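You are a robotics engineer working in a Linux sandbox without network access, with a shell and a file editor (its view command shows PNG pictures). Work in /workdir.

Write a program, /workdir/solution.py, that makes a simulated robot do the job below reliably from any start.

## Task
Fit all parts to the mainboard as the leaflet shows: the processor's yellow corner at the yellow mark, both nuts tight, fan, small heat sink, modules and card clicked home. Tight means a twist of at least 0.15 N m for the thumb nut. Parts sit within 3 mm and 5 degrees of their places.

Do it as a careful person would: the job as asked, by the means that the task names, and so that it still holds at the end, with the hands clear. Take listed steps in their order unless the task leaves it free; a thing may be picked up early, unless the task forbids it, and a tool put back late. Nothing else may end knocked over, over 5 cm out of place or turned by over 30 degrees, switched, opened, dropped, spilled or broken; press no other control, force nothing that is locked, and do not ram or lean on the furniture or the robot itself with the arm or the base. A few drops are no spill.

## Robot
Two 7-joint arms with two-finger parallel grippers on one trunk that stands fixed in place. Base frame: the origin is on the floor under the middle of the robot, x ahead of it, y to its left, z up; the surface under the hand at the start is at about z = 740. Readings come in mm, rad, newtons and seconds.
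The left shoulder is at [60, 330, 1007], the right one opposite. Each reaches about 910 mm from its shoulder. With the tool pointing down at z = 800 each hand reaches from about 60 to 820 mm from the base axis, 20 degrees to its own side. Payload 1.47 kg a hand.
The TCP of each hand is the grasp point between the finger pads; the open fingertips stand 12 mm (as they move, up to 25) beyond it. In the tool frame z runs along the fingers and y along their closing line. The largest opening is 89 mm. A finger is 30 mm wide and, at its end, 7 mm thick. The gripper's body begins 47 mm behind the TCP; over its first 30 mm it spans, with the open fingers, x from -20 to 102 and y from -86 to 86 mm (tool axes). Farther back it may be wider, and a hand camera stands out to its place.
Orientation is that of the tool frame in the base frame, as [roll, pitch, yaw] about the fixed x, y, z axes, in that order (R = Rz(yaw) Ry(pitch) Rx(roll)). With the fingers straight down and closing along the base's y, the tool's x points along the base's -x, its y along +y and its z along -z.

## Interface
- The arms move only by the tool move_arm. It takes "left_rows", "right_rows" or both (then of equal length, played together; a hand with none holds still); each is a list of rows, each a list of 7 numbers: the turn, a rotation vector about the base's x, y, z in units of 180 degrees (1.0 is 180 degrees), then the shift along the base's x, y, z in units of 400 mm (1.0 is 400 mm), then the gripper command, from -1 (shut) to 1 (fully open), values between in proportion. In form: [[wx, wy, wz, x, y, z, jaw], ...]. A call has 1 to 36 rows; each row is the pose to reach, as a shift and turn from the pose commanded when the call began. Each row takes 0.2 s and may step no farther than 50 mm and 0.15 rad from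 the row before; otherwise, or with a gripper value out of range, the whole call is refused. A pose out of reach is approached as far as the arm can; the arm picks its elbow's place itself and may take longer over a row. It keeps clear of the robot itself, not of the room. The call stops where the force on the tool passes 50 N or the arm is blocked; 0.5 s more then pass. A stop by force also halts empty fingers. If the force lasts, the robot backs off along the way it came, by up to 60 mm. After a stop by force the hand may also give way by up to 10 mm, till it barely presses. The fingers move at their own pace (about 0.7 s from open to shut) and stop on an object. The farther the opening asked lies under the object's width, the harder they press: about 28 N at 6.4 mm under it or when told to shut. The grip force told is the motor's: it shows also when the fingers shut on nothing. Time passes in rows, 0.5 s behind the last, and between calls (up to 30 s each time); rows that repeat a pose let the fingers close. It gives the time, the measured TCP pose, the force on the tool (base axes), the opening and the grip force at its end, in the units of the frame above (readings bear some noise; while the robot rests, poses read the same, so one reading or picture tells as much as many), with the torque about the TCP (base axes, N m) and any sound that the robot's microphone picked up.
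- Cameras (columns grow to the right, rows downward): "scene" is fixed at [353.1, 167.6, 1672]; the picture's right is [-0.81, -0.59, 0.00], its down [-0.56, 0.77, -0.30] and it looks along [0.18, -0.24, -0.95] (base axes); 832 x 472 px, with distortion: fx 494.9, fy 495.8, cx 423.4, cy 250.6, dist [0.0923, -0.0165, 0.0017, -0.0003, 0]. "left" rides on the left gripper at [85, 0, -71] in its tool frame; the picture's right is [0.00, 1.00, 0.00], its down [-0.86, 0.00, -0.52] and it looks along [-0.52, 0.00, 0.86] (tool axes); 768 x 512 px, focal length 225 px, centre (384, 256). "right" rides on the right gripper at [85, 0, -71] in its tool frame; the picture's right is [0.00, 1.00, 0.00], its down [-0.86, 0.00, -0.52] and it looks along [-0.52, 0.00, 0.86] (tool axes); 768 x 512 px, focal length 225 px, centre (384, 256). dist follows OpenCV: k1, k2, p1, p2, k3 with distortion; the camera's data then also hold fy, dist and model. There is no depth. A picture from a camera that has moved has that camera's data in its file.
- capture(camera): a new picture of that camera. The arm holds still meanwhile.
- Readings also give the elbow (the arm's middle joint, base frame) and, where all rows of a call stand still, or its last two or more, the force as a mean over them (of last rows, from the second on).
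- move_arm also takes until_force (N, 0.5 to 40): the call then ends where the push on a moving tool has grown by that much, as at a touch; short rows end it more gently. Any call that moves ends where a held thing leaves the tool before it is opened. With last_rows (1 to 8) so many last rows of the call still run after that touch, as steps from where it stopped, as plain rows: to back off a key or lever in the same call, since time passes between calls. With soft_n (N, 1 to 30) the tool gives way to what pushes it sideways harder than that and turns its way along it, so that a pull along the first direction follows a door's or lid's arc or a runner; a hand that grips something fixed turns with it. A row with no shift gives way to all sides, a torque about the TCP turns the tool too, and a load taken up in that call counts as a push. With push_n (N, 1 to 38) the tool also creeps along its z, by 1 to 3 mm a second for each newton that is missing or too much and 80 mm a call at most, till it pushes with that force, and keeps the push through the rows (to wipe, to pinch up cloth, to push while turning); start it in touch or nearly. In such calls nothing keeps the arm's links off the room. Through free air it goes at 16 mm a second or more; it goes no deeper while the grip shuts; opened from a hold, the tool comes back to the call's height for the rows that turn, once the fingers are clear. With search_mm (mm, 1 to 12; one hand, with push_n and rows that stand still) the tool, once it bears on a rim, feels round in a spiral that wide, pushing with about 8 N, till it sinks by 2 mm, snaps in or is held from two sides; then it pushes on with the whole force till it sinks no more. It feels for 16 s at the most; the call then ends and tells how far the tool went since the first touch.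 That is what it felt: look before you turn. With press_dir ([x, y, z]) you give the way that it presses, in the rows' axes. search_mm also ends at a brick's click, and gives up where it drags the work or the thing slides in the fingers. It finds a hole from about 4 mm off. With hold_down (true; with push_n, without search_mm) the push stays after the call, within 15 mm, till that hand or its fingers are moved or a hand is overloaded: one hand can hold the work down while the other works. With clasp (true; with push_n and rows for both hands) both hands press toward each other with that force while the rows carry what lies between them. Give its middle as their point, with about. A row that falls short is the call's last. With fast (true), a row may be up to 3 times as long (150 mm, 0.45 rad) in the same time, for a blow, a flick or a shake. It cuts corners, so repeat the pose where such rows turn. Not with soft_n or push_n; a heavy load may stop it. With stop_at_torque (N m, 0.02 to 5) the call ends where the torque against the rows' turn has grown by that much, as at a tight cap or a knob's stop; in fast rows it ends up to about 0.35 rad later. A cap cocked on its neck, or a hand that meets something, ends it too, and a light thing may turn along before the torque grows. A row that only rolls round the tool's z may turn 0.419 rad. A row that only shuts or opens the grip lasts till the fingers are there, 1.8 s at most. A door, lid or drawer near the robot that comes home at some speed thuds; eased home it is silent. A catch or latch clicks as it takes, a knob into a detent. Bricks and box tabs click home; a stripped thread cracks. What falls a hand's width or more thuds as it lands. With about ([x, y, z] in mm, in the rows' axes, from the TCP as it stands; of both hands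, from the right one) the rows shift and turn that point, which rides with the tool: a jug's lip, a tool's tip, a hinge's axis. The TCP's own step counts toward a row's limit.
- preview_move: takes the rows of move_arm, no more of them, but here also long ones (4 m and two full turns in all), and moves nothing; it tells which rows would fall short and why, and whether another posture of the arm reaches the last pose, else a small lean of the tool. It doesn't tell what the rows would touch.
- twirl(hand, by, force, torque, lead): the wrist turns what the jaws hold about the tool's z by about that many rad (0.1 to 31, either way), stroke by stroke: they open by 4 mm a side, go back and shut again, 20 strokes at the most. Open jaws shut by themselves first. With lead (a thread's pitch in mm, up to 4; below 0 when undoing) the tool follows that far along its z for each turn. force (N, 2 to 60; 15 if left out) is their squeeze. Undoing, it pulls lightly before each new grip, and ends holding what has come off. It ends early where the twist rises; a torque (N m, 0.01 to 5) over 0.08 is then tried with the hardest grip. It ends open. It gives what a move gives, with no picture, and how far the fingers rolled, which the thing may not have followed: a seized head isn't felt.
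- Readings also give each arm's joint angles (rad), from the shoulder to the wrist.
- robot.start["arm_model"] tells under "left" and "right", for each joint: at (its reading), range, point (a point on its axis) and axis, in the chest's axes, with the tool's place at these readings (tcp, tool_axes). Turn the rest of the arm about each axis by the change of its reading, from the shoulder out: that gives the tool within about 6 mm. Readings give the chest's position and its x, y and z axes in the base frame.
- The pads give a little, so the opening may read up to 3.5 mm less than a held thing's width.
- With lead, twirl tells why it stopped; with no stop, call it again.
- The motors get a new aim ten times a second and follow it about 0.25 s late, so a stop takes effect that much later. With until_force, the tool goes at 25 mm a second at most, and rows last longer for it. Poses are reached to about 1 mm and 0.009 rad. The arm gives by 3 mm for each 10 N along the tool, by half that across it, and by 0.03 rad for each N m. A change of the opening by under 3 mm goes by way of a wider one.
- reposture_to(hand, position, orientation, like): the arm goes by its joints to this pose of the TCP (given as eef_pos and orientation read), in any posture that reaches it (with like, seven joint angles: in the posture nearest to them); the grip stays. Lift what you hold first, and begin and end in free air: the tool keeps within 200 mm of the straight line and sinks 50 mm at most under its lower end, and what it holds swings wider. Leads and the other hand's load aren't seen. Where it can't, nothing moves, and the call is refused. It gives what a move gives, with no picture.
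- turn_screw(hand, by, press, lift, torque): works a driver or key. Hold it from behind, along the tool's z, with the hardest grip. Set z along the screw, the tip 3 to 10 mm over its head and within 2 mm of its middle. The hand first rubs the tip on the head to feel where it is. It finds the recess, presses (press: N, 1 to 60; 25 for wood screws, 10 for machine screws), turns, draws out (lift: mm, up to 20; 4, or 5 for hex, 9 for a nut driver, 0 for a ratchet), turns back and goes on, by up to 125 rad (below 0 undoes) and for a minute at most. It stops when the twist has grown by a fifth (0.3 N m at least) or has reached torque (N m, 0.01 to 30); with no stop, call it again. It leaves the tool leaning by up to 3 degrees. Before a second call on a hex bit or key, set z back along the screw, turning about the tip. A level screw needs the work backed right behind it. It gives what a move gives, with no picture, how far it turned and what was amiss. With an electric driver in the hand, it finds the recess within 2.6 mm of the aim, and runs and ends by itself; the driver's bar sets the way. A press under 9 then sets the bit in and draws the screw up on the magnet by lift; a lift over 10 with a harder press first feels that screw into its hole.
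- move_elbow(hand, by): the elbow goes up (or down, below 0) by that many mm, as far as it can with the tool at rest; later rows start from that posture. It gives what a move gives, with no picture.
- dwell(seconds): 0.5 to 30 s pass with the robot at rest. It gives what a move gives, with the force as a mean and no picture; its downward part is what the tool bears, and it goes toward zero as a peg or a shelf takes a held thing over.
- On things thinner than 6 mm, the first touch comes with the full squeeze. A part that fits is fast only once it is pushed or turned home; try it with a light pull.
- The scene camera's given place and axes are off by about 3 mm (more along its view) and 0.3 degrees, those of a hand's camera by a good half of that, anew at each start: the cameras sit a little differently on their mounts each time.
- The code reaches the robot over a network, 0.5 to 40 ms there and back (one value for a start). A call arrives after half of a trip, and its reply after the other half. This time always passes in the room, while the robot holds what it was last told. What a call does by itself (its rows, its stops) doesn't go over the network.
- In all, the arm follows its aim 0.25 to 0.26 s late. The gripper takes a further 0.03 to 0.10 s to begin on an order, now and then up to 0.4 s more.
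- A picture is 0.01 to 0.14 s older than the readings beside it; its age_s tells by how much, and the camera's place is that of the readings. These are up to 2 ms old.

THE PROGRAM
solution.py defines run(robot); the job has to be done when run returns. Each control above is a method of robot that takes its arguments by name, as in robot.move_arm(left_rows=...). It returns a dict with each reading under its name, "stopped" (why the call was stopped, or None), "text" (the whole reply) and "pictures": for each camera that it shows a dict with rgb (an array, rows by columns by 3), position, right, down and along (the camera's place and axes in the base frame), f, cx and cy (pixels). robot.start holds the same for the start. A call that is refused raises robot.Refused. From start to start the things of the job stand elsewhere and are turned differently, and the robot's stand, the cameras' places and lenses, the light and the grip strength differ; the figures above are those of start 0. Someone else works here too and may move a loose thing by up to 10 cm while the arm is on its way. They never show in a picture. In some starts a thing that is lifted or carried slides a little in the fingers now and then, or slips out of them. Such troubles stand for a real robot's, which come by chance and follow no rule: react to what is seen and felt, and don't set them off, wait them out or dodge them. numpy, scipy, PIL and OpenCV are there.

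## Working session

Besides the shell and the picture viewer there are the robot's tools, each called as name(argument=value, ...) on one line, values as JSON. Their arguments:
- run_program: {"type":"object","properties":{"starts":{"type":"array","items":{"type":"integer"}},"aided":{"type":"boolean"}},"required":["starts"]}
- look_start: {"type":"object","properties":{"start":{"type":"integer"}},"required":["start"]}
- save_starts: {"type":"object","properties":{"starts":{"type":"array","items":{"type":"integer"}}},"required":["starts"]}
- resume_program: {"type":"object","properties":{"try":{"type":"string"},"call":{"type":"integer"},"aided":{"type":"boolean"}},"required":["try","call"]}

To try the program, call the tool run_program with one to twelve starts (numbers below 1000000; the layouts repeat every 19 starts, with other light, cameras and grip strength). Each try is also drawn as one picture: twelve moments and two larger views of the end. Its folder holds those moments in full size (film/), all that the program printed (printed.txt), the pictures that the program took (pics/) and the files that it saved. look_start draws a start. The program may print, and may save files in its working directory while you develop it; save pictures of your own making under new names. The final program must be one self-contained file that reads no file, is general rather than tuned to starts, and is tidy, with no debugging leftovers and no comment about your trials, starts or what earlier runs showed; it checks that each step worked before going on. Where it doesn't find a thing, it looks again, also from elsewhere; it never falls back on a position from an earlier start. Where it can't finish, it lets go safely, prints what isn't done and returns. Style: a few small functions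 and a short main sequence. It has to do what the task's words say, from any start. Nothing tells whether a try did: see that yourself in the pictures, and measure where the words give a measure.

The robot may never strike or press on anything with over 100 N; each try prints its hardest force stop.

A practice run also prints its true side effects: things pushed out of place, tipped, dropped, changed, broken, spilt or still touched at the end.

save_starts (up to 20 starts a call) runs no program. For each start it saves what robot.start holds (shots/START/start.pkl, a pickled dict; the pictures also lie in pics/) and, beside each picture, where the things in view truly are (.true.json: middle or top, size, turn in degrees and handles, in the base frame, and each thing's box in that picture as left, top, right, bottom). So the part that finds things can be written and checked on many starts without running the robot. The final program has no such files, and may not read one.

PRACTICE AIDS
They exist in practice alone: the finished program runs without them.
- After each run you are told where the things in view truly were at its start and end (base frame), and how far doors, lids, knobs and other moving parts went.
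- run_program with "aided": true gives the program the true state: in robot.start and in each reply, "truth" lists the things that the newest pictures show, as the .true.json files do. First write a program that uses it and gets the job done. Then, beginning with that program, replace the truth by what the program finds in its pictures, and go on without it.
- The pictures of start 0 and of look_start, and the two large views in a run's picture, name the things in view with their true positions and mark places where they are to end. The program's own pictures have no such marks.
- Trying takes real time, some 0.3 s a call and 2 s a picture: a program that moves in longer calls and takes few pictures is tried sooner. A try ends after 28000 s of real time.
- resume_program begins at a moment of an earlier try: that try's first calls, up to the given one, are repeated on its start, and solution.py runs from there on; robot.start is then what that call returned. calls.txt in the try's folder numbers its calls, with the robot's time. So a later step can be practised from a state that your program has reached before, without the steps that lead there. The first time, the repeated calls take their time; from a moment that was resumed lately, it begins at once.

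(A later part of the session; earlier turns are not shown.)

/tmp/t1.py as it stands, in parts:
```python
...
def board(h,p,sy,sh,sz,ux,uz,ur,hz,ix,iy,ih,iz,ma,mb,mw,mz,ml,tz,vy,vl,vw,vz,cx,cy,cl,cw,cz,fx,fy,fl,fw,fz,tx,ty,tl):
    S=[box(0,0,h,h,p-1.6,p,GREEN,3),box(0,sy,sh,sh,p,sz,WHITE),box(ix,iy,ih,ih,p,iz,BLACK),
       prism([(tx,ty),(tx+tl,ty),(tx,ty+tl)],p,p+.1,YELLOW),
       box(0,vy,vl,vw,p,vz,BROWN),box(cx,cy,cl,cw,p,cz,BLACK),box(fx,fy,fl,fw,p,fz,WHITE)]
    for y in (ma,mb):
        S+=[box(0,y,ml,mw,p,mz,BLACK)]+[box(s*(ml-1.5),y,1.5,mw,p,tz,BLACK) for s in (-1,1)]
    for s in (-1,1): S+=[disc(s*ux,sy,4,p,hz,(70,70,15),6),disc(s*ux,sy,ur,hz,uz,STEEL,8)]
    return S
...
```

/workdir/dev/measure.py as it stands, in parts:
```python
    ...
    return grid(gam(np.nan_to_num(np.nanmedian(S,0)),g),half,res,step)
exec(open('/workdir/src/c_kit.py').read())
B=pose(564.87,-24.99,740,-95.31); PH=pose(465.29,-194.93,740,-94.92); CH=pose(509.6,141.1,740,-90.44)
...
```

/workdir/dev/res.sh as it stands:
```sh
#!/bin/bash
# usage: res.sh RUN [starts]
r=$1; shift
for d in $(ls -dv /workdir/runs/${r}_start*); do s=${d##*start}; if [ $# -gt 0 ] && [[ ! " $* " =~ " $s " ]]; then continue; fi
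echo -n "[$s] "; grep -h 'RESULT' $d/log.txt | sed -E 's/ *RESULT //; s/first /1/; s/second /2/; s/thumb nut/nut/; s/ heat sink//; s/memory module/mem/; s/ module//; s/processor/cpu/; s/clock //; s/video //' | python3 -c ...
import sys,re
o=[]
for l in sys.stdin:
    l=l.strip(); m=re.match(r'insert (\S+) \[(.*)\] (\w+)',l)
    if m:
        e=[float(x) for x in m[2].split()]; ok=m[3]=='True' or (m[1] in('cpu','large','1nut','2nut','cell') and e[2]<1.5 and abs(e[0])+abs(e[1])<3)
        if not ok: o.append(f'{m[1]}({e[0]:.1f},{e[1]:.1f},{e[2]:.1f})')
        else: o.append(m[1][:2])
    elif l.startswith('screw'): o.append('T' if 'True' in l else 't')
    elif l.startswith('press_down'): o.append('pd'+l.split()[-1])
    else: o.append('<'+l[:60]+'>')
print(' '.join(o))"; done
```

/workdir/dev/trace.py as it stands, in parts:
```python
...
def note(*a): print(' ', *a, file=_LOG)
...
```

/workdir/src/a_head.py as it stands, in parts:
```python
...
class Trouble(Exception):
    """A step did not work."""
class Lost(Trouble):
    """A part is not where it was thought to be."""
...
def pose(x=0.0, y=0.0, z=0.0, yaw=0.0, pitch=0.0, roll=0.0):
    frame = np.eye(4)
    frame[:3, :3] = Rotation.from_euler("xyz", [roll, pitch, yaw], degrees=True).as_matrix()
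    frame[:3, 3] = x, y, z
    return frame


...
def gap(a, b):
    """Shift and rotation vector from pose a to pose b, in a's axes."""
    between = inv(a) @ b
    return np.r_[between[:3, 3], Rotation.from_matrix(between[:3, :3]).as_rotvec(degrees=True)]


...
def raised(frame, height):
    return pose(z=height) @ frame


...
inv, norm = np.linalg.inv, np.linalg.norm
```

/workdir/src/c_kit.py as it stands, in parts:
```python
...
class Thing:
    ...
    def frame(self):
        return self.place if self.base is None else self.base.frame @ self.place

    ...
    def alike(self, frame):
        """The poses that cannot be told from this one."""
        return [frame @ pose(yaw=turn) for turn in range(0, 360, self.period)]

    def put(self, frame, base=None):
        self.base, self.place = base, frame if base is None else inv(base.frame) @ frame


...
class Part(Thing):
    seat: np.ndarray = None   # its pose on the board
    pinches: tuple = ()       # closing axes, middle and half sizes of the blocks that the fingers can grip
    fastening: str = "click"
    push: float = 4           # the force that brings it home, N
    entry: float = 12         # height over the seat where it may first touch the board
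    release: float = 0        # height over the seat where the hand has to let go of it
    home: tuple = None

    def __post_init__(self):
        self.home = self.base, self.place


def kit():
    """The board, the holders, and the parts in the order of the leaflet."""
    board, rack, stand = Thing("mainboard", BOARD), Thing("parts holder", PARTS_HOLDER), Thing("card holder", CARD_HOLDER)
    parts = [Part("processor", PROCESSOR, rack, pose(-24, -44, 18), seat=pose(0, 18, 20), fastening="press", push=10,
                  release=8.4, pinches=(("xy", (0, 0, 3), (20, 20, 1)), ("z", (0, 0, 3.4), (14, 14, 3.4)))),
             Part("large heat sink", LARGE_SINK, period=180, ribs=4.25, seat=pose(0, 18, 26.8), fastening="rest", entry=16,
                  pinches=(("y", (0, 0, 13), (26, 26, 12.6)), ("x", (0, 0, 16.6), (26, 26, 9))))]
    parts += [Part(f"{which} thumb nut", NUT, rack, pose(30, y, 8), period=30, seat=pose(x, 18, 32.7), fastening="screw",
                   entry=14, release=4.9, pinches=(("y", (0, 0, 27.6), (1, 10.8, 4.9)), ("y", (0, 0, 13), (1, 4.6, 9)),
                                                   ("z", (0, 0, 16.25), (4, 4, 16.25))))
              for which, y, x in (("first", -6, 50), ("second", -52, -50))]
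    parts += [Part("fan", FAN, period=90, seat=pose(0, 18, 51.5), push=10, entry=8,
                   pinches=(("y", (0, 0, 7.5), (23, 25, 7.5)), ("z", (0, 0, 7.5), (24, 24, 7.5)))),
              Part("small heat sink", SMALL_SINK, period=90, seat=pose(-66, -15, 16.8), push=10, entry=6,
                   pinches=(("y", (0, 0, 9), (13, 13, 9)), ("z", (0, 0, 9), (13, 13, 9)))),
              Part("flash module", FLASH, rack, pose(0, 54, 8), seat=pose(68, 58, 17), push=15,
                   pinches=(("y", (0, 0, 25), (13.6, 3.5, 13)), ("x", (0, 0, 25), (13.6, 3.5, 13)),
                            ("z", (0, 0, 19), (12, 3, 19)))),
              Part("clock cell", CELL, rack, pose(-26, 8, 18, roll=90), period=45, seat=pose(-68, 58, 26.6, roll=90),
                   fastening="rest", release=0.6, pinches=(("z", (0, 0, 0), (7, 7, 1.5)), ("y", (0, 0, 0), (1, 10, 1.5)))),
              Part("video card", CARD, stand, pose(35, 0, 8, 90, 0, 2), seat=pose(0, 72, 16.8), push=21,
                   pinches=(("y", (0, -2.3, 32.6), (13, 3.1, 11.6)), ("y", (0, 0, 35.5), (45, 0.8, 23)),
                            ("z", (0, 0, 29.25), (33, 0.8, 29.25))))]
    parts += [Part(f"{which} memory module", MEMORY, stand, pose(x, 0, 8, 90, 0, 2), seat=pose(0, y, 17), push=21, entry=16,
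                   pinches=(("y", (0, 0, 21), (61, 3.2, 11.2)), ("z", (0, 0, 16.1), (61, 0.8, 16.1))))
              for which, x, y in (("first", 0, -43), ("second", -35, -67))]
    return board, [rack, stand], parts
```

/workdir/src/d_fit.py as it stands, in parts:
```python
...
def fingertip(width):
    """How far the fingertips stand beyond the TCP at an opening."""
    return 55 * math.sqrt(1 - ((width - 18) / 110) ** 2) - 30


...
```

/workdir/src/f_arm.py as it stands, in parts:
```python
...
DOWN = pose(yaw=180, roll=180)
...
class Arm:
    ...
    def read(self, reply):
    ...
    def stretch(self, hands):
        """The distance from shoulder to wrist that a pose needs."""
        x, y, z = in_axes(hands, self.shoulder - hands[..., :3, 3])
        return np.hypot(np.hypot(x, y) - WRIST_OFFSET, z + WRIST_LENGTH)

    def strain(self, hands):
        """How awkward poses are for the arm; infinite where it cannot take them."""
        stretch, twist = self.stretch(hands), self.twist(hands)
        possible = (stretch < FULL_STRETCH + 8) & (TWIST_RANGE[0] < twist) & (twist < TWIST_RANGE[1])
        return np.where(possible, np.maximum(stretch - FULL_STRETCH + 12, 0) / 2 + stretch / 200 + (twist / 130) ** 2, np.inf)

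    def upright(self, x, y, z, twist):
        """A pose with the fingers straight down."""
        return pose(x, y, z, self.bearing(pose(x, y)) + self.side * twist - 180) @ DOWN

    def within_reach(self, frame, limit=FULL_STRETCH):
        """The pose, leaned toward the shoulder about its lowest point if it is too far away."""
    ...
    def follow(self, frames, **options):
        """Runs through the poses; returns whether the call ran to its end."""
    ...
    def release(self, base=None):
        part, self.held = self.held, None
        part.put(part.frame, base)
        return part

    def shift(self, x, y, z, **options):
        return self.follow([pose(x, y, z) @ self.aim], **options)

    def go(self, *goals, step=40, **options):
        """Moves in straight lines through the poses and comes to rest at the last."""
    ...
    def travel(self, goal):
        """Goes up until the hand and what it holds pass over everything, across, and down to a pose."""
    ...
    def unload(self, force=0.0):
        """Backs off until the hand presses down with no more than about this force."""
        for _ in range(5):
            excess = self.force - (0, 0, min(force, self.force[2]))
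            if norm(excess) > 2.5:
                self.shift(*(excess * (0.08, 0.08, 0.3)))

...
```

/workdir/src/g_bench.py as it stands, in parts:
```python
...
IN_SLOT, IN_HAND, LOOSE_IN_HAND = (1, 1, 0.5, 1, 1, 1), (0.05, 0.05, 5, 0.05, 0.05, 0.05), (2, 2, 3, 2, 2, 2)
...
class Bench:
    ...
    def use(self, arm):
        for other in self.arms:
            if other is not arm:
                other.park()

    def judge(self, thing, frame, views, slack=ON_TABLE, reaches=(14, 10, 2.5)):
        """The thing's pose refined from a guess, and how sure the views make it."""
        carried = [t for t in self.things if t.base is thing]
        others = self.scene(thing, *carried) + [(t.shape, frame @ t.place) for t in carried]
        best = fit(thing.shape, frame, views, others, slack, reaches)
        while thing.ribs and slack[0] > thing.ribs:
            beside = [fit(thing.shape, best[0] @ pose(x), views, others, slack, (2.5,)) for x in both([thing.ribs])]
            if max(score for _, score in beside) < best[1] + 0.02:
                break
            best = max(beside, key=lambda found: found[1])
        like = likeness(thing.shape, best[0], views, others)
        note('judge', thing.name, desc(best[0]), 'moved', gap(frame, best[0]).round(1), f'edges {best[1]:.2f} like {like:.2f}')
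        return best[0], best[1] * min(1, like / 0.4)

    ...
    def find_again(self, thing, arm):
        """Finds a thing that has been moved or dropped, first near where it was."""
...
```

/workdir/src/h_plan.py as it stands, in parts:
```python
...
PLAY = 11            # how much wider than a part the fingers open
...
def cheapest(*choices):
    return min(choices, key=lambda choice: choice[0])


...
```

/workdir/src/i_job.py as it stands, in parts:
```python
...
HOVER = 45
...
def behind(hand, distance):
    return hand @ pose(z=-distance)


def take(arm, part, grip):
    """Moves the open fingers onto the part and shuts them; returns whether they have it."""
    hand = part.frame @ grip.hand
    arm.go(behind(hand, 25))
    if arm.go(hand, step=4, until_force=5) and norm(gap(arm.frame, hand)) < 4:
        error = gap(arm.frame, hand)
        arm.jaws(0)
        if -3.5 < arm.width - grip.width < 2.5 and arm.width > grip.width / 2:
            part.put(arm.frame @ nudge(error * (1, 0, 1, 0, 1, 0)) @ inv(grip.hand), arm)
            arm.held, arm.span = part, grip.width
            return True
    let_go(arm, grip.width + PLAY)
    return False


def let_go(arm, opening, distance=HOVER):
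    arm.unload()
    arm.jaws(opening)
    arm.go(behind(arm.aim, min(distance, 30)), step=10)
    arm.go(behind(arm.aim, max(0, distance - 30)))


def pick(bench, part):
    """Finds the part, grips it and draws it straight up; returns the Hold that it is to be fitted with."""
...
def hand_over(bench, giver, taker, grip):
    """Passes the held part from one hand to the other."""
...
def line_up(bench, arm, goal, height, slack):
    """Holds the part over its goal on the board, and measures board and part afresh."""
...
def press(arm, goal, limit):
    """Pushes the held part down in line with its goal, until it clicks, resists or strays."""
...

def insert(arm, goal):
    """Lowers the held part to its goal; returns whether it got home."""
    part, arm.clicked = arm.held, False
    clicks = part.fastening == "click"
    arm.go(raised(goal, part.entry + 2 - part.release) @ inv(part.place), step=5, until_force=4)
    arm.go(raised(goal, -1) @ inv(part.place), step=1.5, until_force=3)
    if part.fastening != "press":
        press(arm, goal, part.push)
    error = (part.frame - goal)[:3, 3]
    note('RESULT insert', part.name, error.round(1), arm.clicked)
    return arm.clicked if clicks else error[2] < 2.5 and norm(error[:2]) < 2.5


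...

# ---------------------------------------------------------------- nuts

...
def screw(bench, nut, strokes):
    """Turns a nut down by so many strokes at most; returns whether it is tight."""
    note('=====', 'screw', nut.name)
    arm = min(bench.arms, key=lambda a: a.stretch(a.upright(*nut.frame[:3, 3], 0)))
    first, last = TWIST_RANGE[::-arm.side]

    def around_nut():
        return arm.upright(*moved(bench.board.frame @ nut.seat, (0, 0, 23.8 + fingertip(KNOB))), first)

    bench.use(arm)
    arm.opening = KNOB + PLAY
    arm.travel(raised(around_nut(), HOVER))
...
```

```bash
cd /workdir; python3 - <<'EOF'
import re
p='src/i_job.py'; s=open(p).read()
s=s.replace('''    if arm.go(hand, step=4, until_force=5) and norm(gap(arm.frame, hand)) < 4:
        error = gap(arm.frame, hand)
''','''    if arm.go(hand, step=4, until_force=5) and norm(gap(arm.frame, hand)) < 5:
        if norm((hand - arm.frame)[:3, 3]) > 1:
            arm.shift(*(hand - arm.frame)[:3, 3])
        error = gap(arm.frame, hand)
''')
a=s.index('def insert(arm, goal):'); b=s.index('# ---------------------------------------------------------------- nuts')
s=s[:a]+'''def coax(arm, goal):
    """Helps a part that bears on a rim into its opening: along a slot, or else round in a spiral."""
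    arm.unload(5)
    if arm.held.slotted:
        arm.follow([pose(*goal[:3, 0] * along) @ arm.aim for along in (1.2, 2.4, 0, -1.2, -2.4, 0)])
    else:
        arm.follow([arm.aim] * 2, push_n=max(arm.held.push, 8), search_mm=4, press_dir=[0, 0, -1])
        arm.aim = arm.frame


def insert(arm, goal):
    """Lowers the held part to its goal; returns whether it is in its opening."""
    part, arm.clicked = arm.held, False
    arm.go(raised(goal, part.entry + 2 - part.release) @ inv(part.place), step=5, until_force=4)
    arm.go(raised(goal, -1) @ inv(part.place), step=1.5, until_force=3)
    for attempt in range(3):
        if part.fastening != "press":
            press(arm, goal, part.push)
        error = (part.frame - goal)[:3, 3]
        note('RESULT insert', part.name, error.round(1), arm.clicked)
        if arm.clicked or part.fastening != "click" and error[2] < 1.5 or norm(error[:2]) > 4 or attempt == 2:
            break
        coax(arm, goal)
    return arm.clicked or error[2] < 1.5 and norm(error[:2]) < 2.5


def place(bench, arm, goal, slack):
    """Sets the held part into its place on the board and lets go of it; returns whether it clicked."""
    part = arm.held
    line_up(bench, arm, goal, 75, slack)
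    for _ in range(6):
        line_up(bench, arm, goal, part.entry + 10, slack)
        if insert(arm, bench.board.frame @ goal):
            arm.release().put(bench.board.frame @ raised(goal, -part.release - 0.5), bench.board)
            let_go(arm, arm.span + PLAY - 4)
            return arm.clicked
        arm.unload()
        arm.go(raised(arm.aim, 25), step=5)
        slack = LOOSE_IN_HAND
    raise Trouble(f"the {part.name} does not go in")


def carry(bench, part):
    """Takes a part from where it is to its place; returns whether it clicked home."""
    hold, slack = pick(bench, part), IN_HAND
    arm, goal = part.base, inv(bench.board.frame) @ hold.frame
    if arm is not hold.arm:
        hand_over(bench, arm, hold.arm, hold.grip)
        slack = LOOSE_IN_HAND
    return place(bench, hold.arm, goal, slack)


def press_down(bench, part):
    """Presses on the top of a part with the shut fingers; returns whether it is home."""
    arm = bench.nearest_arm(part)
    bench.use(arm)
    top = bench.board.frame @ part.seat @ pose(0, 3.5 * part.slotted, part.shape.high[2])
    hand = cheapest(*((arm.strain(hand), hand) for hand in (top @ pose(yaw=turn) @ DOWN for turn in (0, 180))))[1]
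    hand = arm.within_reach(behind(hand, fingertip(0)))
    arm.opening, arm.clicked = 0, False
    arm.travel(raised(hand, 20))
    arm.go(raised(hand, -2), step=1.5, until_force=3)
    for _ in range(20):
        if arm.force[2] < part.push and not arm.clicked and (arm.frame - hand)[2, 3] > -4:
            arm.shift(0, 0, -1.2)
    proud = (arm.frame - hand)[2, 3]
    note('RESULT press_down', part.name, arm.clicked, round(proud, 1))
    arm.unload()
    arm.go(raised(hand, HOVER), step=10)
    return arm.clicked or part.fastening == "press" and abs(proud) < 2


def install(bench, part):
    """Brings a part home, again and again if need be."""
    for _ in range(8):
        note('=====', part.name)
        try:
            if not bench.in_seat(part) and carry(bench, part):
                return
            if part.fastening in ("rest", "screw") or press_down(bench, part):
                return
            raise Lost(f"the {part.name} is not home")
        except Lost as lost:
            note('RESULT lost', lost)
            bench.find_again(part, bench.nearest_arm(part))
    raise Trouble(f"the {part.name} keeps getting lost")


'''+s[b:]
s=s.replace("arm = min(bench.arms, key=lambda a: a.stretch(a.upright(*nut.frame[:3, 3], 0)))","arm = bench.nearest_arm(nut)")
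open(p,'w').write(s)
p='src/g_bench.py'; s=open(p).read()
s=s.replace('''    def judge(self''','''    def nearest_arm(self, thing):
        return min(self.arms, key=lambda arm: arm.stretch(arm.upright(*thing.frame[:3, 3], 0)))

    def in_seat(self, part):
        errors = abs(np.array([gap(seat, part.frame) for seat in part.alike(self.board.frame @ part.seat)]))
        return (errors < (2.5, 2.5, 8, 6, 6, 6)).all(1).any()

    def judge(self''',1)
open(p,'w').write(s)
p='src/c_kit.py'; s=open(p).read()
s=s.replace('''    home: tuple = None
''','''    slotted: bool = False     # whether it stands in a long slot
    home: tuple = None
''')
s=s.replace("seat=pose(0, 72, 16.8), push=21,","seat=pose(0, 72, 16.8), push=21, slotted=True,").replace("push=21, entry=16,","push=21, entry=16, slotted=True,")
open(p,'w').write(s)
EOF
dev/build.sh; sed -i 's/o.append(.pd.+l.split()\[-1\])/o.append("pd"+l.split()[-2][0]+l.split()[-1])/' dev/res.sh; cat > /tmp/fix.py <<'EOF'
s=open('/workdir/dev/res.sh').read()
s=s.replace('''o.append("pd"+l.split()[-2][0]+l.split()[-1])''',"""o.append('pd'+l.split()[-2][0]+l.split()[-1])""")
open('/workdir/dev/res.sh','w').write(s)
EOF
python3 /tmp/fix.py; grep -n pd dev/res.sh
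```

```text
1280 solution.py
15:    elif l.startswith('press_down'): o.append('pd'+l.split()[-2][0]+l.split()[-1])
```

run_program(starts=[100,101,102,103,104,105,106,107,108,109,110,112], aided=true)

```text
start 100: the program ran to its end; ended at 272 s after 109 calls; force stops 0; side effects: none; picture: runs/013_start100/film.png
truly, at the start (base frame, mm): mainboard middle [559.0, -33.0, 762.0], turned -99.0 degrees; processor middle [484.0, -184.0, 761.0], turned -88.0 degrees; large heat sink middle [698.0, -228.0, 755.0], turned 131.0 degrees; clock cell middle [536.0, -181.0, 758.0], turned -88.0 degrees; thumb nut middle [477.0, -238.0, 764.0], turned -88.0 degrees; thumb nut middle [523.0, -237.0, 764.0], turned -88.0 degrees; processor fan middle [618.0, 135.0, 747.0], turned 126.0 degrees; small heat sink middle [738.0, 63.0, 749.0], turned -83.0 degrees; flash module middle [583.0, -205.0, 767.0], turned -88.0 degrees; video card middle [481.0, 105.0, 777.0], turned -1.0 degrees; memory module middle [482.0, 178.0, 764.0], turned -1.0 degrees; memory module middle [482.0, 143.0, 764.0], turned -1.0 degrees; card holder middle [482.0, 143.0, 749.0], turned -91.0 degrees; blue plug middle [591.0, -334.0, 746.0], turned -90.0 degrees; parts holder middle [529.0, -207.0, 751.0], turned -88.0 degrees; blue plug middle [591.0, -412.0, 746.0], turned -90.0 degrees
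truly, at the end (base frame, mm): mainboard middle [559.0, -33.0, 762.0], turned -99.0 degrees; processor middle [469.0, -129.0, 746.0], turned 79.0 degrees; large heat sink middle [698.0, -228.0, 755.0], turned 131.0 degrees; clock cell middle [536.0, -181.0, 758.0], turned -88.0 degrees; thumb nut middle [477.0, -238.0, 764.0], turned -88.0 degrees; thumb nut middle [523.0, -237.0, 764.0], turned -88.0 degrees; processor fan middle [618.0, 135.0, 747.0], turned 126.0 degrees; small heat sink middle [738.0, 63.0, 749.0], turned -83.0 degrees; flash module middle [583.0, -205.0, 767.0], turned -88.0 degrees; video card middle [481.0, 105.0, 777.0], turned -1.0 degrees; memory module middle [482.0, 178.0, 764.0], turned -1.0 degrees; memory module middle [482.0, 143.0, 764.0], turned -1.0 degrees; blue lead middle [468.0, -373.0, 742.0]; large red button middle [508.0, 410.0, 755.0], turned -90.0 degrees; parts holder middle [529.0, -207.0, 751.0], turned -88.0 degrees; large green button middle [568.0, 410.0, 755.0], turned -90.0 degrees
Stopped, because not found: processor. Not done: processor, large heat sink, first thumb nut, second thumb nut, fan, small heat sink, flash module, clock cell, video card, first memory module, second memory module

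start 101: the program ran to its end; ended at 577 s after 371 calls; force stops 0; side effects: none; picture: runs/013_start101/film.png
truly, at the start (base frame, mm): mainboard middle [600.0, -29.0, 762.0], turned -86.0 degrees; processor middle [421.0, -209.0, 761.0], turned -80.0 degrees; large heat sink middle [659.0, -221.0, 755.0], turned -137.0 degrees; clock cell middle [471.0, -198.0, 758.0], turned -80.0 degrees; thumb nut middle [422.0, -264.0, 764.0], turned -80.0 degrees; thumb nut middle [467.0, -256.0, 764.0], turned -80.0 degrees; processor fan middle [734.0, 161.0, 747.0], turned 95.0 degrees; small heat sink middle [741.0, 25.0, 749.0], turned 78.0 degrees; flash module middle [521.0, -216.0, 767.0], turned -80.0 degrees; video card middle [484.0, 118.0, 777.0], turned -3.0 degrees; memory module middle [488.0, 190.0, 764.0], turned -3.0 degrees; memory module middle [486.0, 155.0, 764.0], turned -3.0 degrees; parts holder middle [468.0, -225.0, 751.0], turned -80.0 degrees; card holder middle [486.0, 156.0, 749.0], turned -93.0 degrees; blue lead middle [468.0, -373.0, 742.0]; blue plug middle [591.0, -334.0, 746.0], turned -90.0 degrees
truly, at the end (base frame, mm): mainboard middle [599.0, -29.0, 762.0], turned -86.0 degrees; large heat sink middle [617.0, -28.0, 783.0], turned -85.0 degrees; clock cell middle [471.0, -198.0, 758.0], turned -80.0 degrees; thumb nut middle [614.0, 22.0, 789.0], turned -166.0 degrees; thumb nut middle [621.0, -77.0, 790.0], turned -101.0 degrees; processor fan middle [734.0, 161.0, 747.0], turned 95.0 degrees; small heat sink middle [741.0, 25.0, 749.0], turned 78.0 degrees; flash module middle [521.0, -216.0, 767.0], turned -80.0 degrees; video card middle [484.0, 118.0, 777.0], turned -3.0 degrees;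 memory module middle [488.0, 190.0, 764.0], turned -3.0 degrees; memory module middle [486.0, 155.0, 764.0], turned -3.0 degrees; blue lead middle [468.0, -373.0, 742.0]; parts holder middle [468.0, -225.0, 751.0], turned -80.0 degrees; large red button middle [508.0, 410.0, 755.0], turned -90.0 degrees; large blue button middle [508.0, 470.0, 755.0], turned -90.0 degrees; large green button middle [568.0, 410.0, 755.0], turned -90.0 degrees
Stopped, because the second thumb nut does not come tight. Not done: second thumb nut, fan, small heat sink, flash module, clock cell, video card, first memory module, second memory module

start 102: the program ran to its end; ended at 547 s after 367 calls; force stops 0; side effects: none; picture: runs/013_start102/film.png
truly, at the start (base frame, mm): mainboard middle [588.0, -36.0, 762.0], turned -91.0 degrees; processor middle [446.0, -191.0, 761.0], turned -98.0 degrees; large heat sink middle [680.0, -213.0, 755.0], turned 79.0 degrees; clock cell middle [497.0, -196.0, 758.0], turned -98.0 degrees; thumb nut middle [430.0, -243.0, 764.0], turned -98.0 degrees; thumb nut middle [476.0, -250.0, 764.0], turned -98.0 degrees; processor fan middle [699.0, 161.0, 747.0], turned -7.0 degrees; small heat sink middle [657.0, 86.0, 749.0], turned -74.0 degrees; flash module middle [539.0, -228.0, 767.0], turned -98.0 degrees; video card middle [528.0, 103.0, 777.0], turned -9.0 degrees; memory module middle [539.0, 175.0, 764.0], turned -9.0 degrees; memory module middle [534.0, 140.0, 764.0], turned -9.0 degrees; card holder middle [534.0, 141.0, 749.0], turned -99.0 degrees; parts holder middle [486.0, -221.0, 751.0], turned -98.0 degrees; blue lead middle [468.0, -373.0, 742.0]; blue plug middle [591.0, -334.0, 746.0],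 turned -90.0 degrees
truly, at the end (base frame, mm): mainboard middle [587.0, -37.0, 762.0], turned -91.0 degrees; large heat sink middle [604.0, -37.0, 782.0], turned 90.0 degrees; clock cell middle [497.0, -196.0, 758.0], turned -98.0 degrees; thumb nut middle [605.0, 13.0, 789.0], turned 7.0 degrees; thumb nut middle [604.0, -87.0, 790.0], turned -151.0 degrees; processor fan middle [699.0, 161.0, 747.0], turned -7.0 degrees; small heat sink middle [657.0, 86.0, 749.0], turned -74.0 degrees; flash module middle [539.0, -228.0, 767.0], turned -98.0 degrees; video card middle [528.0, 103.0, 777.0], turned -9.0 degrees; memory module middle [539.0, 175.0, 764.0], turned -9.0 degrees; memory module middle [534.0, 140.0, 764.0], turned -9.0 degrees; blue lead middle [468.0, -373.0, 742.0]; large red button middle [508.0, 410.0, 755.0], turned -90.0 degrees; parts holder middle [485.0, -221.0, 751.0], turned -98.0 degrees; large blue button middle [508.0, 470.0, 755.0], turned -90.0 degrees; large green button middle [568.0, 410.0, 755.0], turned -90.0 degrees
Stopped, because the second thumb nut does not come tight. Not done: second thumb nut, fan, small heat sink, flash module, clock cell, video card, first memory module, second memory module

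start 103: the program ran to its end; ended at 346 s after 155 calls; force stops 0; side effects: none; picture: runs/013_start103/film.png
truly, at the start (base frame, mm): mainboard middle [662.0, 80.0, 762.0], turned -92.0 degrees; processor middle [539.0, -97.0, 761.0], turned -71.0 degrees; large heat sink middle [781.0, -74.0, 755.0], turned -163.0 degrees; clock cell middle [588.0, -78.0, 758.0], turned -71.0 degrees; thumb nut middle [549.0, -150.0, 764.0], turned -71.0 degrees; thumb nut middle [592.0, -136.0, 764.0], turned -71.0 degrees; processor fan middle [788.0, 231.0, 747.0], turned -162.0 degrees; small heat sink middle [723.0, 213.0, 749.0], turned 179.0 degrees; flash module middle [640.0, -88.0, 767.0], turned -71.0 degrees; video card middle [597.0, 219.0, 777.0], turned -8.0 degrees; memory module middle [607.0, 291.0, 764.0], turned -8.0 degrees; memory module middle [602.0, 256.0, 764.0], turned -8.0 degrees; parts holder middle [589.0, -105.0, 751.0], turned -71.0 degrees; card holder middle [602.0, 257.0, 749.0], turned -98.0 degrees; blue lead middle [568.0, -273.0, 742.0]; blue plug middle [691.0, -234.0, 746.0], turned -90.0 degrees
truly, at the end (base frame, mm): mainboard middle [662.0, 80.0, 762.0], turned -92.0 degrees; processor middle [676.0, 79.0, 767.0], turned -84.0 degrees; large heat sink middle [781.0, -74.0, 755.0], turned -163.0 degrees; clock cell middle [588.0, -78.0, 758.0], turned -71.0 degrees; thumb nut middle [549.0, -150.0, 764.0], turned -71.0 degrees; thumb nut middle [592.0, -136.0, 764.0], turned -71.0 degrees; processor fan middle [788.0, 231.0, 747.0], turned -162.0 degrees; small heat sink middle [723.0, 213.0, 749.0], turned 179.0 degrees; flash module middle [640.0, -88.0, 767.0], turned -71.0 degrees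; video card middle [597.0, 219.0, 777.0], turned -8.0 degrees; memory module middle [607.0, 291.0, 764.0], turned -8.0 degrees; memory module middle [602.0, 256.0, 764.0], turned -8.0 degrees; blue lead middle [568.0, -273.0, 742.0]; red lead middle [567.0, -387.0, 742.0]; card holder middle [602.0, 257.0, 749.0], turned -98.0 degrees; large red button middle [608.0, 510.0, 755.0], turned -90.0 degrees
Stopped, because not found: processor. Not done: processor, large heat sink, first thumb nut, second thumb nut, fan, small heat sink, flash module, clock cell, video card, first memory module, second memory module

start 104: the program ran to its end; ended at 858 s after 570 calls; force stops 0; side effects: none; picture: runs/013_start104/film.png
truly, at the start (base frame, mm): mainboard middle [624.0, 24.0, 762.0], turned -92.0 degrees; processor middle [504.0, -170.0, 761.0], turned -97.0 degrees; large heat sink middle [711.0, -166.0, 755.0], turned 38.0 degrees; clock cell middle [556.0, -174.0, 758.0], turned -97.0 degrees; thumb nut middle [489.0, -223.0, 764.0], turned -97.0 degrees; thumb nut middle [535.0, -228.0, 764.0], turned -97.0 degrees; processor fan middle [744.0, 211.0, 747.0], turned 102.0 degrees; small heat sink middle [791.0, -11.0, 749.0], turned 158.0 degrees; flash module middle [598.0, -206.0, 767.0], turned -97.0 degrees; video card middle [613.0, 175.0, 777.0], turned -1.0 degrees; memory module middle [614.0, 248.0, 764.0], turned -1.0 degrees; memory module middle [614.0, 213.0, 764.0], turned -1.0 degrees; parts holder middle [545.0, -199.0, 751.0], turned -97.0 degrees; card holder middle [614.0, 213.0, 749.0], turned -91.0 degrees; blue lead middle [517.0, -323.0, 742.0]; blue plug middle [640.0, -284.0, 746.0], turned -90.0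 degrees
truly, at the end (base frame, mm): mainboard middle [623.0, 23.0, 762.0], turned -92.0 degrees; large heat sink middle [641.0, 24.0, 782.0], turned 89.0 degrees; clock cell middle [683.0, 90.0, 766.0], turned -91.0 degrees; thumb nut middle [643.0, 73.0, 789.0], turned 30.0 degrees; thumb nut middle [640.0, -27.0, 790.0], turned 96.0 degrees; processor fan middle [641.0, 24.0, 800.0], turned 178.0 degrees; small heat sink middle [610.0, 90.0, 766.0], turned 180.0 degrees; flash module middle [679.0, -46.0, 776.0], turned -91.0 degrees; video card middle [693.0, 22.0, 786.0], turned -92.0 degrees; memory module middle [556.0, 25.0, 773.0], turned -92.0 degrees; memory module middle [580.0, 25.0, 773.0], turned -92.0 degrees; blue lead middle [517.0, -323.0, 742.0]; red lead middle [517.0, -438.0, 742.0]; parts holder middle [544.0, -199.0, 751.0], turned -97.0 degrees; blue plug middle [640.0, -284.0, 746.0], turned -90.0 degrees; card holder middle [614.0, 216.0, 749.0], turned -91.0 degrees

start 105: the program ran to its end; ended at 829 s after 547 calls; force stops 0; side effects: none; picture: runs/013_start105/film.png
truly, at the start (base frame, mm): mainboard middle [597.0, 58.0, 762.0], turned -86.0 degrees; processor middle [504.0, -95.0, 761.0], turned -84.0 degrees; large heat sink middle [756.0, 6.0, 755.0], turned 107.0 degrees; clock cell middle [556.0, -87.0, 758.0], turned -84.0 degrees; thumb nut middle [502.0, -149.0, 764.0], turned -84.0 degrees; thumb nut middle [548.0, -144.0, 764.0], turned -84.0 degrees; processor fan middle [771.0, 231.0, 747.0], turned 26.0 degrees; small heat sink middle [783.0, 167.0, 749.0], turned 2.0 degrees; flash module middle [604.0, -108.0, 767.0], turned -84.0 degrees; video card middle [601.0, 214.0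, 777.0], turned -8.0 degrees; memory module middle [611.0, 286.0, 764.0], turned -8.0 degrees; memory module middle [606.0, 251.0, 764.0], turned -8.0 degrees; card holder middle [606.0, 252.0, 749.0], turned -98.0 degrees; parts holder middle [551.0, -114.0, 751.0], turned -84.0 degrees; blue lead middle [517.0, -273.0, 742.0]; large red button middle [558.0, 510.0, 755.0], turned -90.0 degrees
truly, at the end (base frame, mm): mainboard middle [593.0, 61.0, 762.0], turned -84.0 degrees; large heat sink middle [610.0, 64.0, 782.0], turned 96.0 degrees; clock cell middle [643.0, 134.0, 766.0], turned -84.0 degrees; thumb nut middle [606.0, 113.0, 789.0], turned -9.0 degrees; thumb nut middle [616.0, 13.0, 790.0], turned 86.0 degrees; processor fan middle [610.0, 63.0, 799.0], turned 96.0 degrees; small heat sink middle [571.0, 125.0, 766.0], turned 6.0 degrees; flash module middle [658.0, -1.0, 777.0], turned -84.0 degrees; video card middle [662.0, 68.0, 786.0], turned -84.0 degrees; memory module middle [526.0, 54.0, 773.0], turned -84.0 degrees; memory module middle [550.0, 57.0, 773.0], turned -84.0 degrees; blue lead middle [517.0, -273.0, 742.0]; red lead middle [517.0, -388.0, 742.0]; card holder middle [606.0, 250.0, 749.0], turned -98.0 degrees; blue plug middle [640.0, -312.0, 746.0], turned -90.0 degrees; red plug middle [640.0, -349.0, 746.0], turned -90.0 degrees

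start 106: the program ran to its end; ended at 857 s after 565 calls; force stops 0; side effects: none; picture: runs/013_start106/film.png
truly, at the start (base frame, mm): mainboard middle [597.0, -83.0, 762.0], turned -98.0 degrees; processor middle [423.0, -249.0, 761.0], turned -96.0 degrees; large heat sink middle [739.0, -269.0, 755.0], turned -98.0 degrees; clock cell middle [474.0, -252.0, 758.0], turned -96.0 degrees; thumb nut middle [409.0, -302.0, 764.0], turned -96.0 degrees; thumb nut middle [455.0, -307.0, 764.0], turned -96.0 degrees; processor fan middle [733.0, 116.0, 747.0], turned 38.0 degrees; small heat sink middle [753.0, -22.0, 749.0], turned 71.0 degrees; flash module middle [518.0, -282.0, 767.0], turned -96.0 degrees; video card middle [581.0, 59.0, 777.0], turned -4.0 degrees; memory module middle [586.0, 132.0, 764.0], turned -4.0 degrees; memory module middle [584.0, 97.0, 764.0], turned -4.0 degrees; parts holder middle [464.0, -277.0, 751.0], turned -96.0 degrees; blue lead middle [468.0, -423.0, 742.0]; card holder middle [584.0, 97.0, 749.0], turned -94.0 degrees; blue plug middle [591.0, -384.0, 746.0], turned -90.0 degrees
truly, at the end (base frame, mm): mainboard middle [596.0, -84.0, 762.0], turned -98.0 degrees; large heat sink middle [614.0, -86.0, 782.0], turned -98.0 degrees; clock cell middle [663.0, -25.0, 766.0], turned -98.0 degrees; thumb nut middle [621.0, -37.0, 789.0], turned -17.0 degrees; thumb nut middle [606.0, -136.0, 789.0], turned -68.0 degrees; processor fan middle [614.0, -86.0, 799.0], turned -8.0 degrees; small heat sink middle [590.0, -16.0, 766.0], turned 82.0 degrees; flash module middle [643.0, -160.0, 776.0], turned -98.0 degrees; video card middle [664.0, -94.0, 786.0], turned -98.0 degrees; memory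 module middle [530.0, -74.0, 773.0], turned -98.0 degrees; memory module middle [553.0, -78.0, 773.0], turned -98.0 degrees; parts holder middle [463.0, -279.0, 751.0], turned -95.0 degrees; blue lead middle [468.0, -423.0, 742.0]; large green button middle [568.0, 360.0, 755.0], turned -90.0 degrees; blue plug middle [591.0, -384.0, 746.0], turned -90.0 degrees; large white button middle [628.0, 360.0, 755.0], turned -90.0 degrees

start 107: the program ran to its end; ended at 815 s after 525 calls; force stops 0; side effects: mb cell is still touched; picture: runs/013_start107/film.png
truly, at the start (base frame, mm): mainboard middle [566.0, -16.0, 762.0], turned -90.0 degrees; processor middle [457.0, -175.0, 761.0], turned -78.0 degrees; large heat sink middle [676.0, -199.0, 755.0], turned -92.0 degrees; clock cell middle [508.0, -162.0, 758.0], turned -78.0 degrees; thumb nut middle [460.0, -230.0, 764.0], turned -78.0 degrees; thumb nut middle [505.0, -220.0, 764.0], turned -78.0 degrees; processor fan middle [732.0, 124.0, 747.0], turned 153.0 degrees; small heat sink middle [736.0, 17.0, 749.0], turned -45.0 degrees; flash module middle [558.0, -179.0, 767.0], turned -78.0 degrees; video card middle [521.0, 105.0, 777.0], turned -3.0 degrees; memory module middle [525.0, 178.0, 764.0], turned -3.0 degrees; memory module middle [523.0, 143.0, 764.0], turned -3.0 degrees; card holder middle [523.0, 144.0, 749.0], turned -93.0 degrees; parts holder middle [505.0, -190.0, 751.0], turned -78.0 degrees; large red button middle [508.0, 410.0, 755.0], turned -90.0 degrees; blue lead middle [468.0, -373.0, 742.0]
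truly, at the end (base frame, mm): mainboard middle [564.0, -15.0, 762.0], turned -89.0 degrees; large heat sink middle [582.0, -14.0, 782.0], turned -89.0 degrees; clock cell middle [398.0, -321.0, 933.0], turned -122.0 degrees; thumb nut middle [582.0, 35.0, 789.0], turned -22.0 degrees; thumb nut middle [583.0, -65.0, 790.0], turned 146.0 degrees; processor fan middle [582.0, -14.0, 799.0], turned 180.0 degrees; small heat sink middle [548.0, 51.0, 766.0], turned 1.0 degrees; flash module middle [623.0, -82.0, 777.0], turned -90.0 degrees; video card middle [521.0, 105.0, 777.0], turned -3.0 degrees; memory module middle [525.0, 178.0, 764.0], turned -3.0 degrees; memory module middle [523.0, 143.0, 764.0], turned -3.0 degrees; blue lead middle [468.0, -373.0, 742.0]; parts holder middle [505.0, -189.0, 751.0], turned -78.0 degrees; large green button middle [568.0, 410.0, 755.0], turned -90.0 degrees; red lead middle [467.0, -487.0, 742.0]; blue plug middle [591.0, -334.0, 746.0], turned -90.0 degrees
Stopped, because the clock cell does not go in. Not done: clock cell, video card, first memory module, second memory module

start 108: the program ran to its end; ended at 822 s after 525 calls; force stops 0; side effects: none; picture: runs/013_start108/film.png
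truly, at the start (base frame, mm): mainboard middle [550.0, -37.0, 762.0], turned -94.0 degrees; processor middle [499.0, -203.0, 761.0], turned -82.0 degrees; large heat sink middle [712.0, -212.0, 755.0], turned 175.0 degrees; clock cell middle [550.0, -194.0, 758.0], turned -82.0 degrees; thumb nut middle [498.0, -257.0, 764.0], turned -82.0 degrees; thumb nut middle [544.0, -251.0, 764.0], turned -82.0 degrees; processor fan middle [730.0, 156.0, 747.0], turned 87.0 degrees; small heat sink middle [605.0, 147.0, 749.0], turned -134.0 degrees; flash module middle [599.0, -213.0, 767.0], turned -82.0 degrees; video card middle [465.0, 106.0, 777.0], turned 5.0 degrees; memory module middle [460.0, 179.0, 764.0], turned 5.0 degrees; memory module middle [462.0, 144.0, 764.0], turned 5.0 degrees; parts holder middle [546.0, -221.0, 751.0], turned -82.0 degrees; card holder middle [462.0, 144.0, 749.0], turned -85.0 degrees; blue lead middle [468.0, -373.0, 742.0]; blue plug middle [591.0, -334.0, 746.0], turned -90.0 degrees
truly, at the end (base frame, mm): mainboard middle [549.0, -37.0, 762.0], turned -94.0 degrees; large heat sink middle [567.0, -38.0, 782.0], turned -94.0 degrees; clock cell middle [611.0, 28.0, 766.0], turned -94.0 degrees; thumb nut middle [571.0, 12.0, 789.0], turned -31.0 degrees; thumb nut middle [564.0, -88.0, 790.0], turned 78.0 degrees; processor fan middle [567.0, -37.0, 799.0], turned 86.0 degrees; small heat sink middle [539.0, 30.0, 766.0], turned -93.0 degrees; flash module middle [603.0, -108.0, 776.0], turned -93.0 degrees; video card middle [619.0, -41.0, 787.0], turned -93.0 degrees; memory module middle [483.0, -32.0, 773.0], turned -94.0 degrees; memory module middle [508.0, -34.0, 773.0], turned -94.0 degrees; blue lead middle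 [468.0, -373.0, 742.0]; large red button middle [508.0, 410.0, 755.0], turned -90.0 degrees; large blue button middle [508.0, 470.0, 755.0], turned -90.0 degrees; parts holder middle [547.0, -220.0, 751.0], turned -82.0 degrees; red lead middle [467.0, -487.0, 742.0]

start 109: the program ran to its end; ended at 712 s after 448 calls; force stops 0; side effects: mb cell is still touched; picture: runs/013_start109/film.png
truly, at the start (base frame, mm): mainboard middle [582.0, 8.0, 762.0], turned -89.0 degrees; processor middle [461.0, -139.0, 761.0], turned -94.0 degrees; large heat sink middle [712.0, -128.0, 755.0], turned -178.0 degrees; clock cell middle [513.0, -140.0, 758.0], turned -94.0 degrees; thumb nut middle [450.0, -193.0, 764.0], turned -94.0 degrees; thumb nut middle [495.0, -195.0, 764.0], turned -94.0 degrees; processor fan middle [630.0, 191.0, 747.0], turned -52.0 degrees; small heat sink middle [737.0, 21.0, 749.0], turned -42.0 degrees; flash module middle [557.0, -169.0, 767.0], turned -94.0 degrees; video card middle [455.0, 155.0, 777.0], turned -10.0 degrees; memory module middle [467.0, 226.0, 764.0], turned -10.0 degrees; memory module middle [462.0, 192.0, 764.0], turned -10.0 degrees; card holder middle [462.0, 192.0, 749.0], turned -100.0 degrees; parts holder middle [503.0, -166.0, 751.0], turned -94.0 degrees; blue lead middle [468.0, -323.0, 742.0]; blue plug middle [591.0, -284.0, 746.0], turned -90.0 degrees
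truly, at the end (base frame, mm): mainboard middle [581.0, 7.0, 762.0], turned -89.0 degrees; large heat sink middle [599.0, 7.0, 782.0], turned -89.0 degrees; clock cell middle [399.0, -318.0, 930.0], turned -120.0 degrees; thumb nut middle [598.0, 57.0, 789.0], turned -25.0 degrees; thumb nut middle [600.0, -43.0, 790.0], turned 74.0 degrees; processor fan middle [599.0, 7.0, 799.0], turned -89.0 degrees; small heat sink middle [565.0, 73.0, 766.0], turned 1.0 degrees; flash module middle [640.0, -60.0, 775.0], turned -89.0 degrees; video card middle [455.0, 155.0, 777.0], turned -10.0 degrees; memory module middle [467.0, 226.0, 764.0], turned -10.0 degrees; memory module middle [462.0, 192.0, 764.0], turned -10.0 degrees; blue lead middle [468.0, -323.0, 742.0]; red lead middle [467.0, -437.0, 742.0]; card holder middle [462.0, 192.0, 749.0], turned -100.0 degrees; large red button middle [508.0, 460.0, 755.0], turned -90.0 degrees; parts holder middle [503.0, -167.0, 751.0], turned -94.0 degrees
Stopped, because the clock cell does not go in. Not done: clock cell, video card, first memory module, second memory module

start 110: the program ran to its end; ended at 354 s after 142 calls; force stops 0; side effects: none; picture: runs/013_start110/film.png
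truly, at the start (base frame, mm): mainboard middle [553.0, -38.0, 762.0], turned -86.0 degrees; processor middle [426.0, -197.0, 761.0], turned -108.0 degrees; large heat sink middle [658.0, -251.0, 755.0], turned -34.0 degrees; clock cell middle [476.0, -211.0, 758.0], turned -108.0 degrees; thumb nut middle [402.0, -246.0, 764.0], turned -108.0 degrees; thumb nut middle [446.0, -260.0, 764.0], turned -108.0 degrees; processor fan middle [705.0, 161.0, 747.0], turned 82.0 degrees; small heat sink middle [689.0, 45.0, 749.0], turned 43.0 degrees; flash module middle [512.0, -250.0, 767.0], turned -108.0 degrees; video card middle [465.0, 90.0, 777.0], turned 3.0 degrees; memory module middle [460.0, 163.0, 764.0], turned 3.0 degrees; memory module middle [463.0, 128.0, 764.0], turned 3.0 degrees; parts holder middle [460.0, -234.0, 751.0], turned -108.0 degrees; blue plug middle [591.0, -334.0, 746.0], turned -90.0 degrees; blue lead middle [468.0, -373.0, 742.0]; card holder middle [462.0, 128.0, 749.0], turned -87.0 degrees
truly, at the end (base frame, mm): mainboard middle [553.0, -38.0, 762.0], turned -86.0 degrees; processor middle [570.0, -37.0, 763.0], turned -86.0 degrees; large heat sink middle [616.0, -154.0, 763.0], turned -63.0 degrees; clock cell middle [476.0, -211.0, 758.0], turned -108.0 degrees; thumb nut middle [402.0, -246.0, 764.0], turned -108.0 degrees; thumb nut middle [446.0, -260.0, 764.0], turned -108.0 degrees; processor fan middle [705.0, 161.0, 747.0], turned 82.0 degrees; small heat sink middle [689.0, 45.0, 749.0], turned 43.0 degrees; flash module middle [512.0, -250.0, 767.0], turned -108.0 degrees; video card middle [465.0, 90.0, 777.0], turned 3.0 degrees; memory module middle [460.0, 163.0, 764.0], turned 3.0 degrees; memory module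 middle [463.0, 128.0, 764.0], turned 3.0 degrees; blue lead middle [468.0, -373.0, 742.0]; parts holder middle [460.0, -234.0, 751.0], turned -108.0 degrees; red lead middle [467.0, -487.0, 742.0]; blue plug middle [591.0, -334.0, 746.0], turned -90.0 degrees
Stopped, because not found: large heat sink. Not done: large heat sink, first thumb nut, second thumb nut, fan, small heat sink, flash module, clock cell, video card, first memory module, second memory module

start 112: the program ran to its end; ended at 857 s after 544 calls; force stops 0; side effects: none; picture: runs/013_start112/film.png
truly, at the start (base frame, mm): mainboard middle [690.0, -32.0, 762.0], turned -91.0 degrees; processor middle [504.0, -207.0, 761.0], turned -90.0 degrees; large heat sink middle [810.0, -224.0, 755.0], turned 10.0 degrees; clock cell middle [556.0, -205.0, 758.0], turned -90.0 degrees; thumb nut middle [496.0, -261.0, 764.0], turned -90.0 degrees; thumb nut middle [542.0, -261.0, 764.0], turned -90.0 degrees; processor fan middle [744.0, 121.0, 747.0], turned -160.0 degrees; small heat sink middle [831.0, 13.0, 749.0], turned -109.0 degrees; flash module middle [602.0, -231.0, 767.0], turned -90.0 degrees; video card middle [556.0, 100.0, 777.0], turned -6.0 degrees; memory module middle [563.0, 172.0, 764.0], turned -6.0 degrees; memory module middle [559.0, 138.0, 764.0], turned -6.0 degrees; parts holder middle [548.0, -231.0, 751.0], turned -90.0 degrees; blue lead middle [568.0, -373.0, 742.0]; card holder middle [559.0, 138.0, 749.0], turned -96.0 degrees; blue plug middle [691.0, -334.0, 746.0], turned -90.0 degrees
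truly, at the end (base frame, mm): mainboard middle [690.0, -31.0, 762.0], turned -91.0 degrees; large heat sink middle [707.0, -31.0, 782.0], turned 89.0 degrees; clock cell middle [749.0, 35.0, 766.0], turned -91.0 degrees; thumb nut middle [708.0, 18.0, 789.0], turned 91.0 degrees; thumb nut middle [707.0, -82.0, 790.0], turned 61.0 degrees; processor fan middle [707.0, -31.0, 800.0], turned 179.0 degrees; small heat sink middle [676.0, 35.0, 766.0], turned -91.0 degrees; flash module middle [747.0, -100.0, 776.0], turned -91.0 degrees; video card middle [759.0, -32.0, 786.0], turned -91.0 degrees; memory module middle [623.0, -30.0, 773.0], turned -91.0 degrees; memory module middle [647.0, -31.0, 773.0], turned -91.0 degrees; parts holder middle [547.0, -231.0, 751.0], turned -90.0 degrees; blue lead middle [568.0, -373.0, 742.0]; large red button middle [608.0, 410.0, 755.0], turned -90.0 degrees; red lead middle [567.0, -487.0, 742.0]; card holder middle [559.0, 138.0, 749.0], turned -96.0 degrees
```

```bash
cd /workdir; dev/res.sh 013
```

```text
[100] <lost the cpu slipped out of the fingers> <stopped not found: cpu>
[101] cp pdF-0.0 <lost the large slipped out of the fingers> la 1n 2n t t t <stopped the 2nut does not come tight>
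[102] cp pdF-0.1 la 1n 2n t t t <stopped the 2nut does not come tight>
[103] <lost the cpu slipped out of the fingers> pdF3.9 <lost the cpu is not home> pdF3.8 <lost the cpu is not home> <stopped not found: cpu>
[104] cp pdF-0.0 la 1n 2n t T T T fa sm fl ce ca 1m 2m
[105] <lost the cpu slipped out of the fingers> cp pdF-0.0 la 1n 2n t T T T fa sm fl ce ca 1m 2m
[106] cp pdF-0.2 large(1.0,0.3,13.5) la 1n 2n t T T T fan(1.8,-1.9,5.4) fa sm fl ce ca 1m 2m
[107] cp pdF-0.2 la 1n 2n t T T T fan(0.4,0.5,4.1) fa <lost the fingers missed the small> sm fl cell(-6.7,-21.6,66.0) cell(-4.2,-21.6,65.7) cell(-3.2,-19.8,55.6) cell(-0.9,-22.3,66.8) cell(-0.8,-21.0,61.9) cell(-1.6,-18.5,54.4) <stopped the cell does not go in>
[108] cp pdF-0.3 la 1n 2n t T T T fa sm fl <lost the cell slipped out of the fingers> ce ca 1m 2m
[109] cp pdF-0.1 la 1n 2n t T T T fa sm fl cell(-12.6,-29.0,70.0) cell(-9.2,-29.3,76.1) cell(-7.1,-29.6,72.2) cell(-4.7,-28.7,70.1) cell(-1.3,-29.2,63.4) cell(-0.6,-31.0,68.5) <stopped the cell does not go in>
[110] cp pdF-0.1 <lost the large slipped out of the fingers> <stopped not found: large>
[112] cp pdF-0.1 la 1n 2nut(-0.4,0.5,4.0) 2n t T T T fa sm fl ce ca 1m 2m
```

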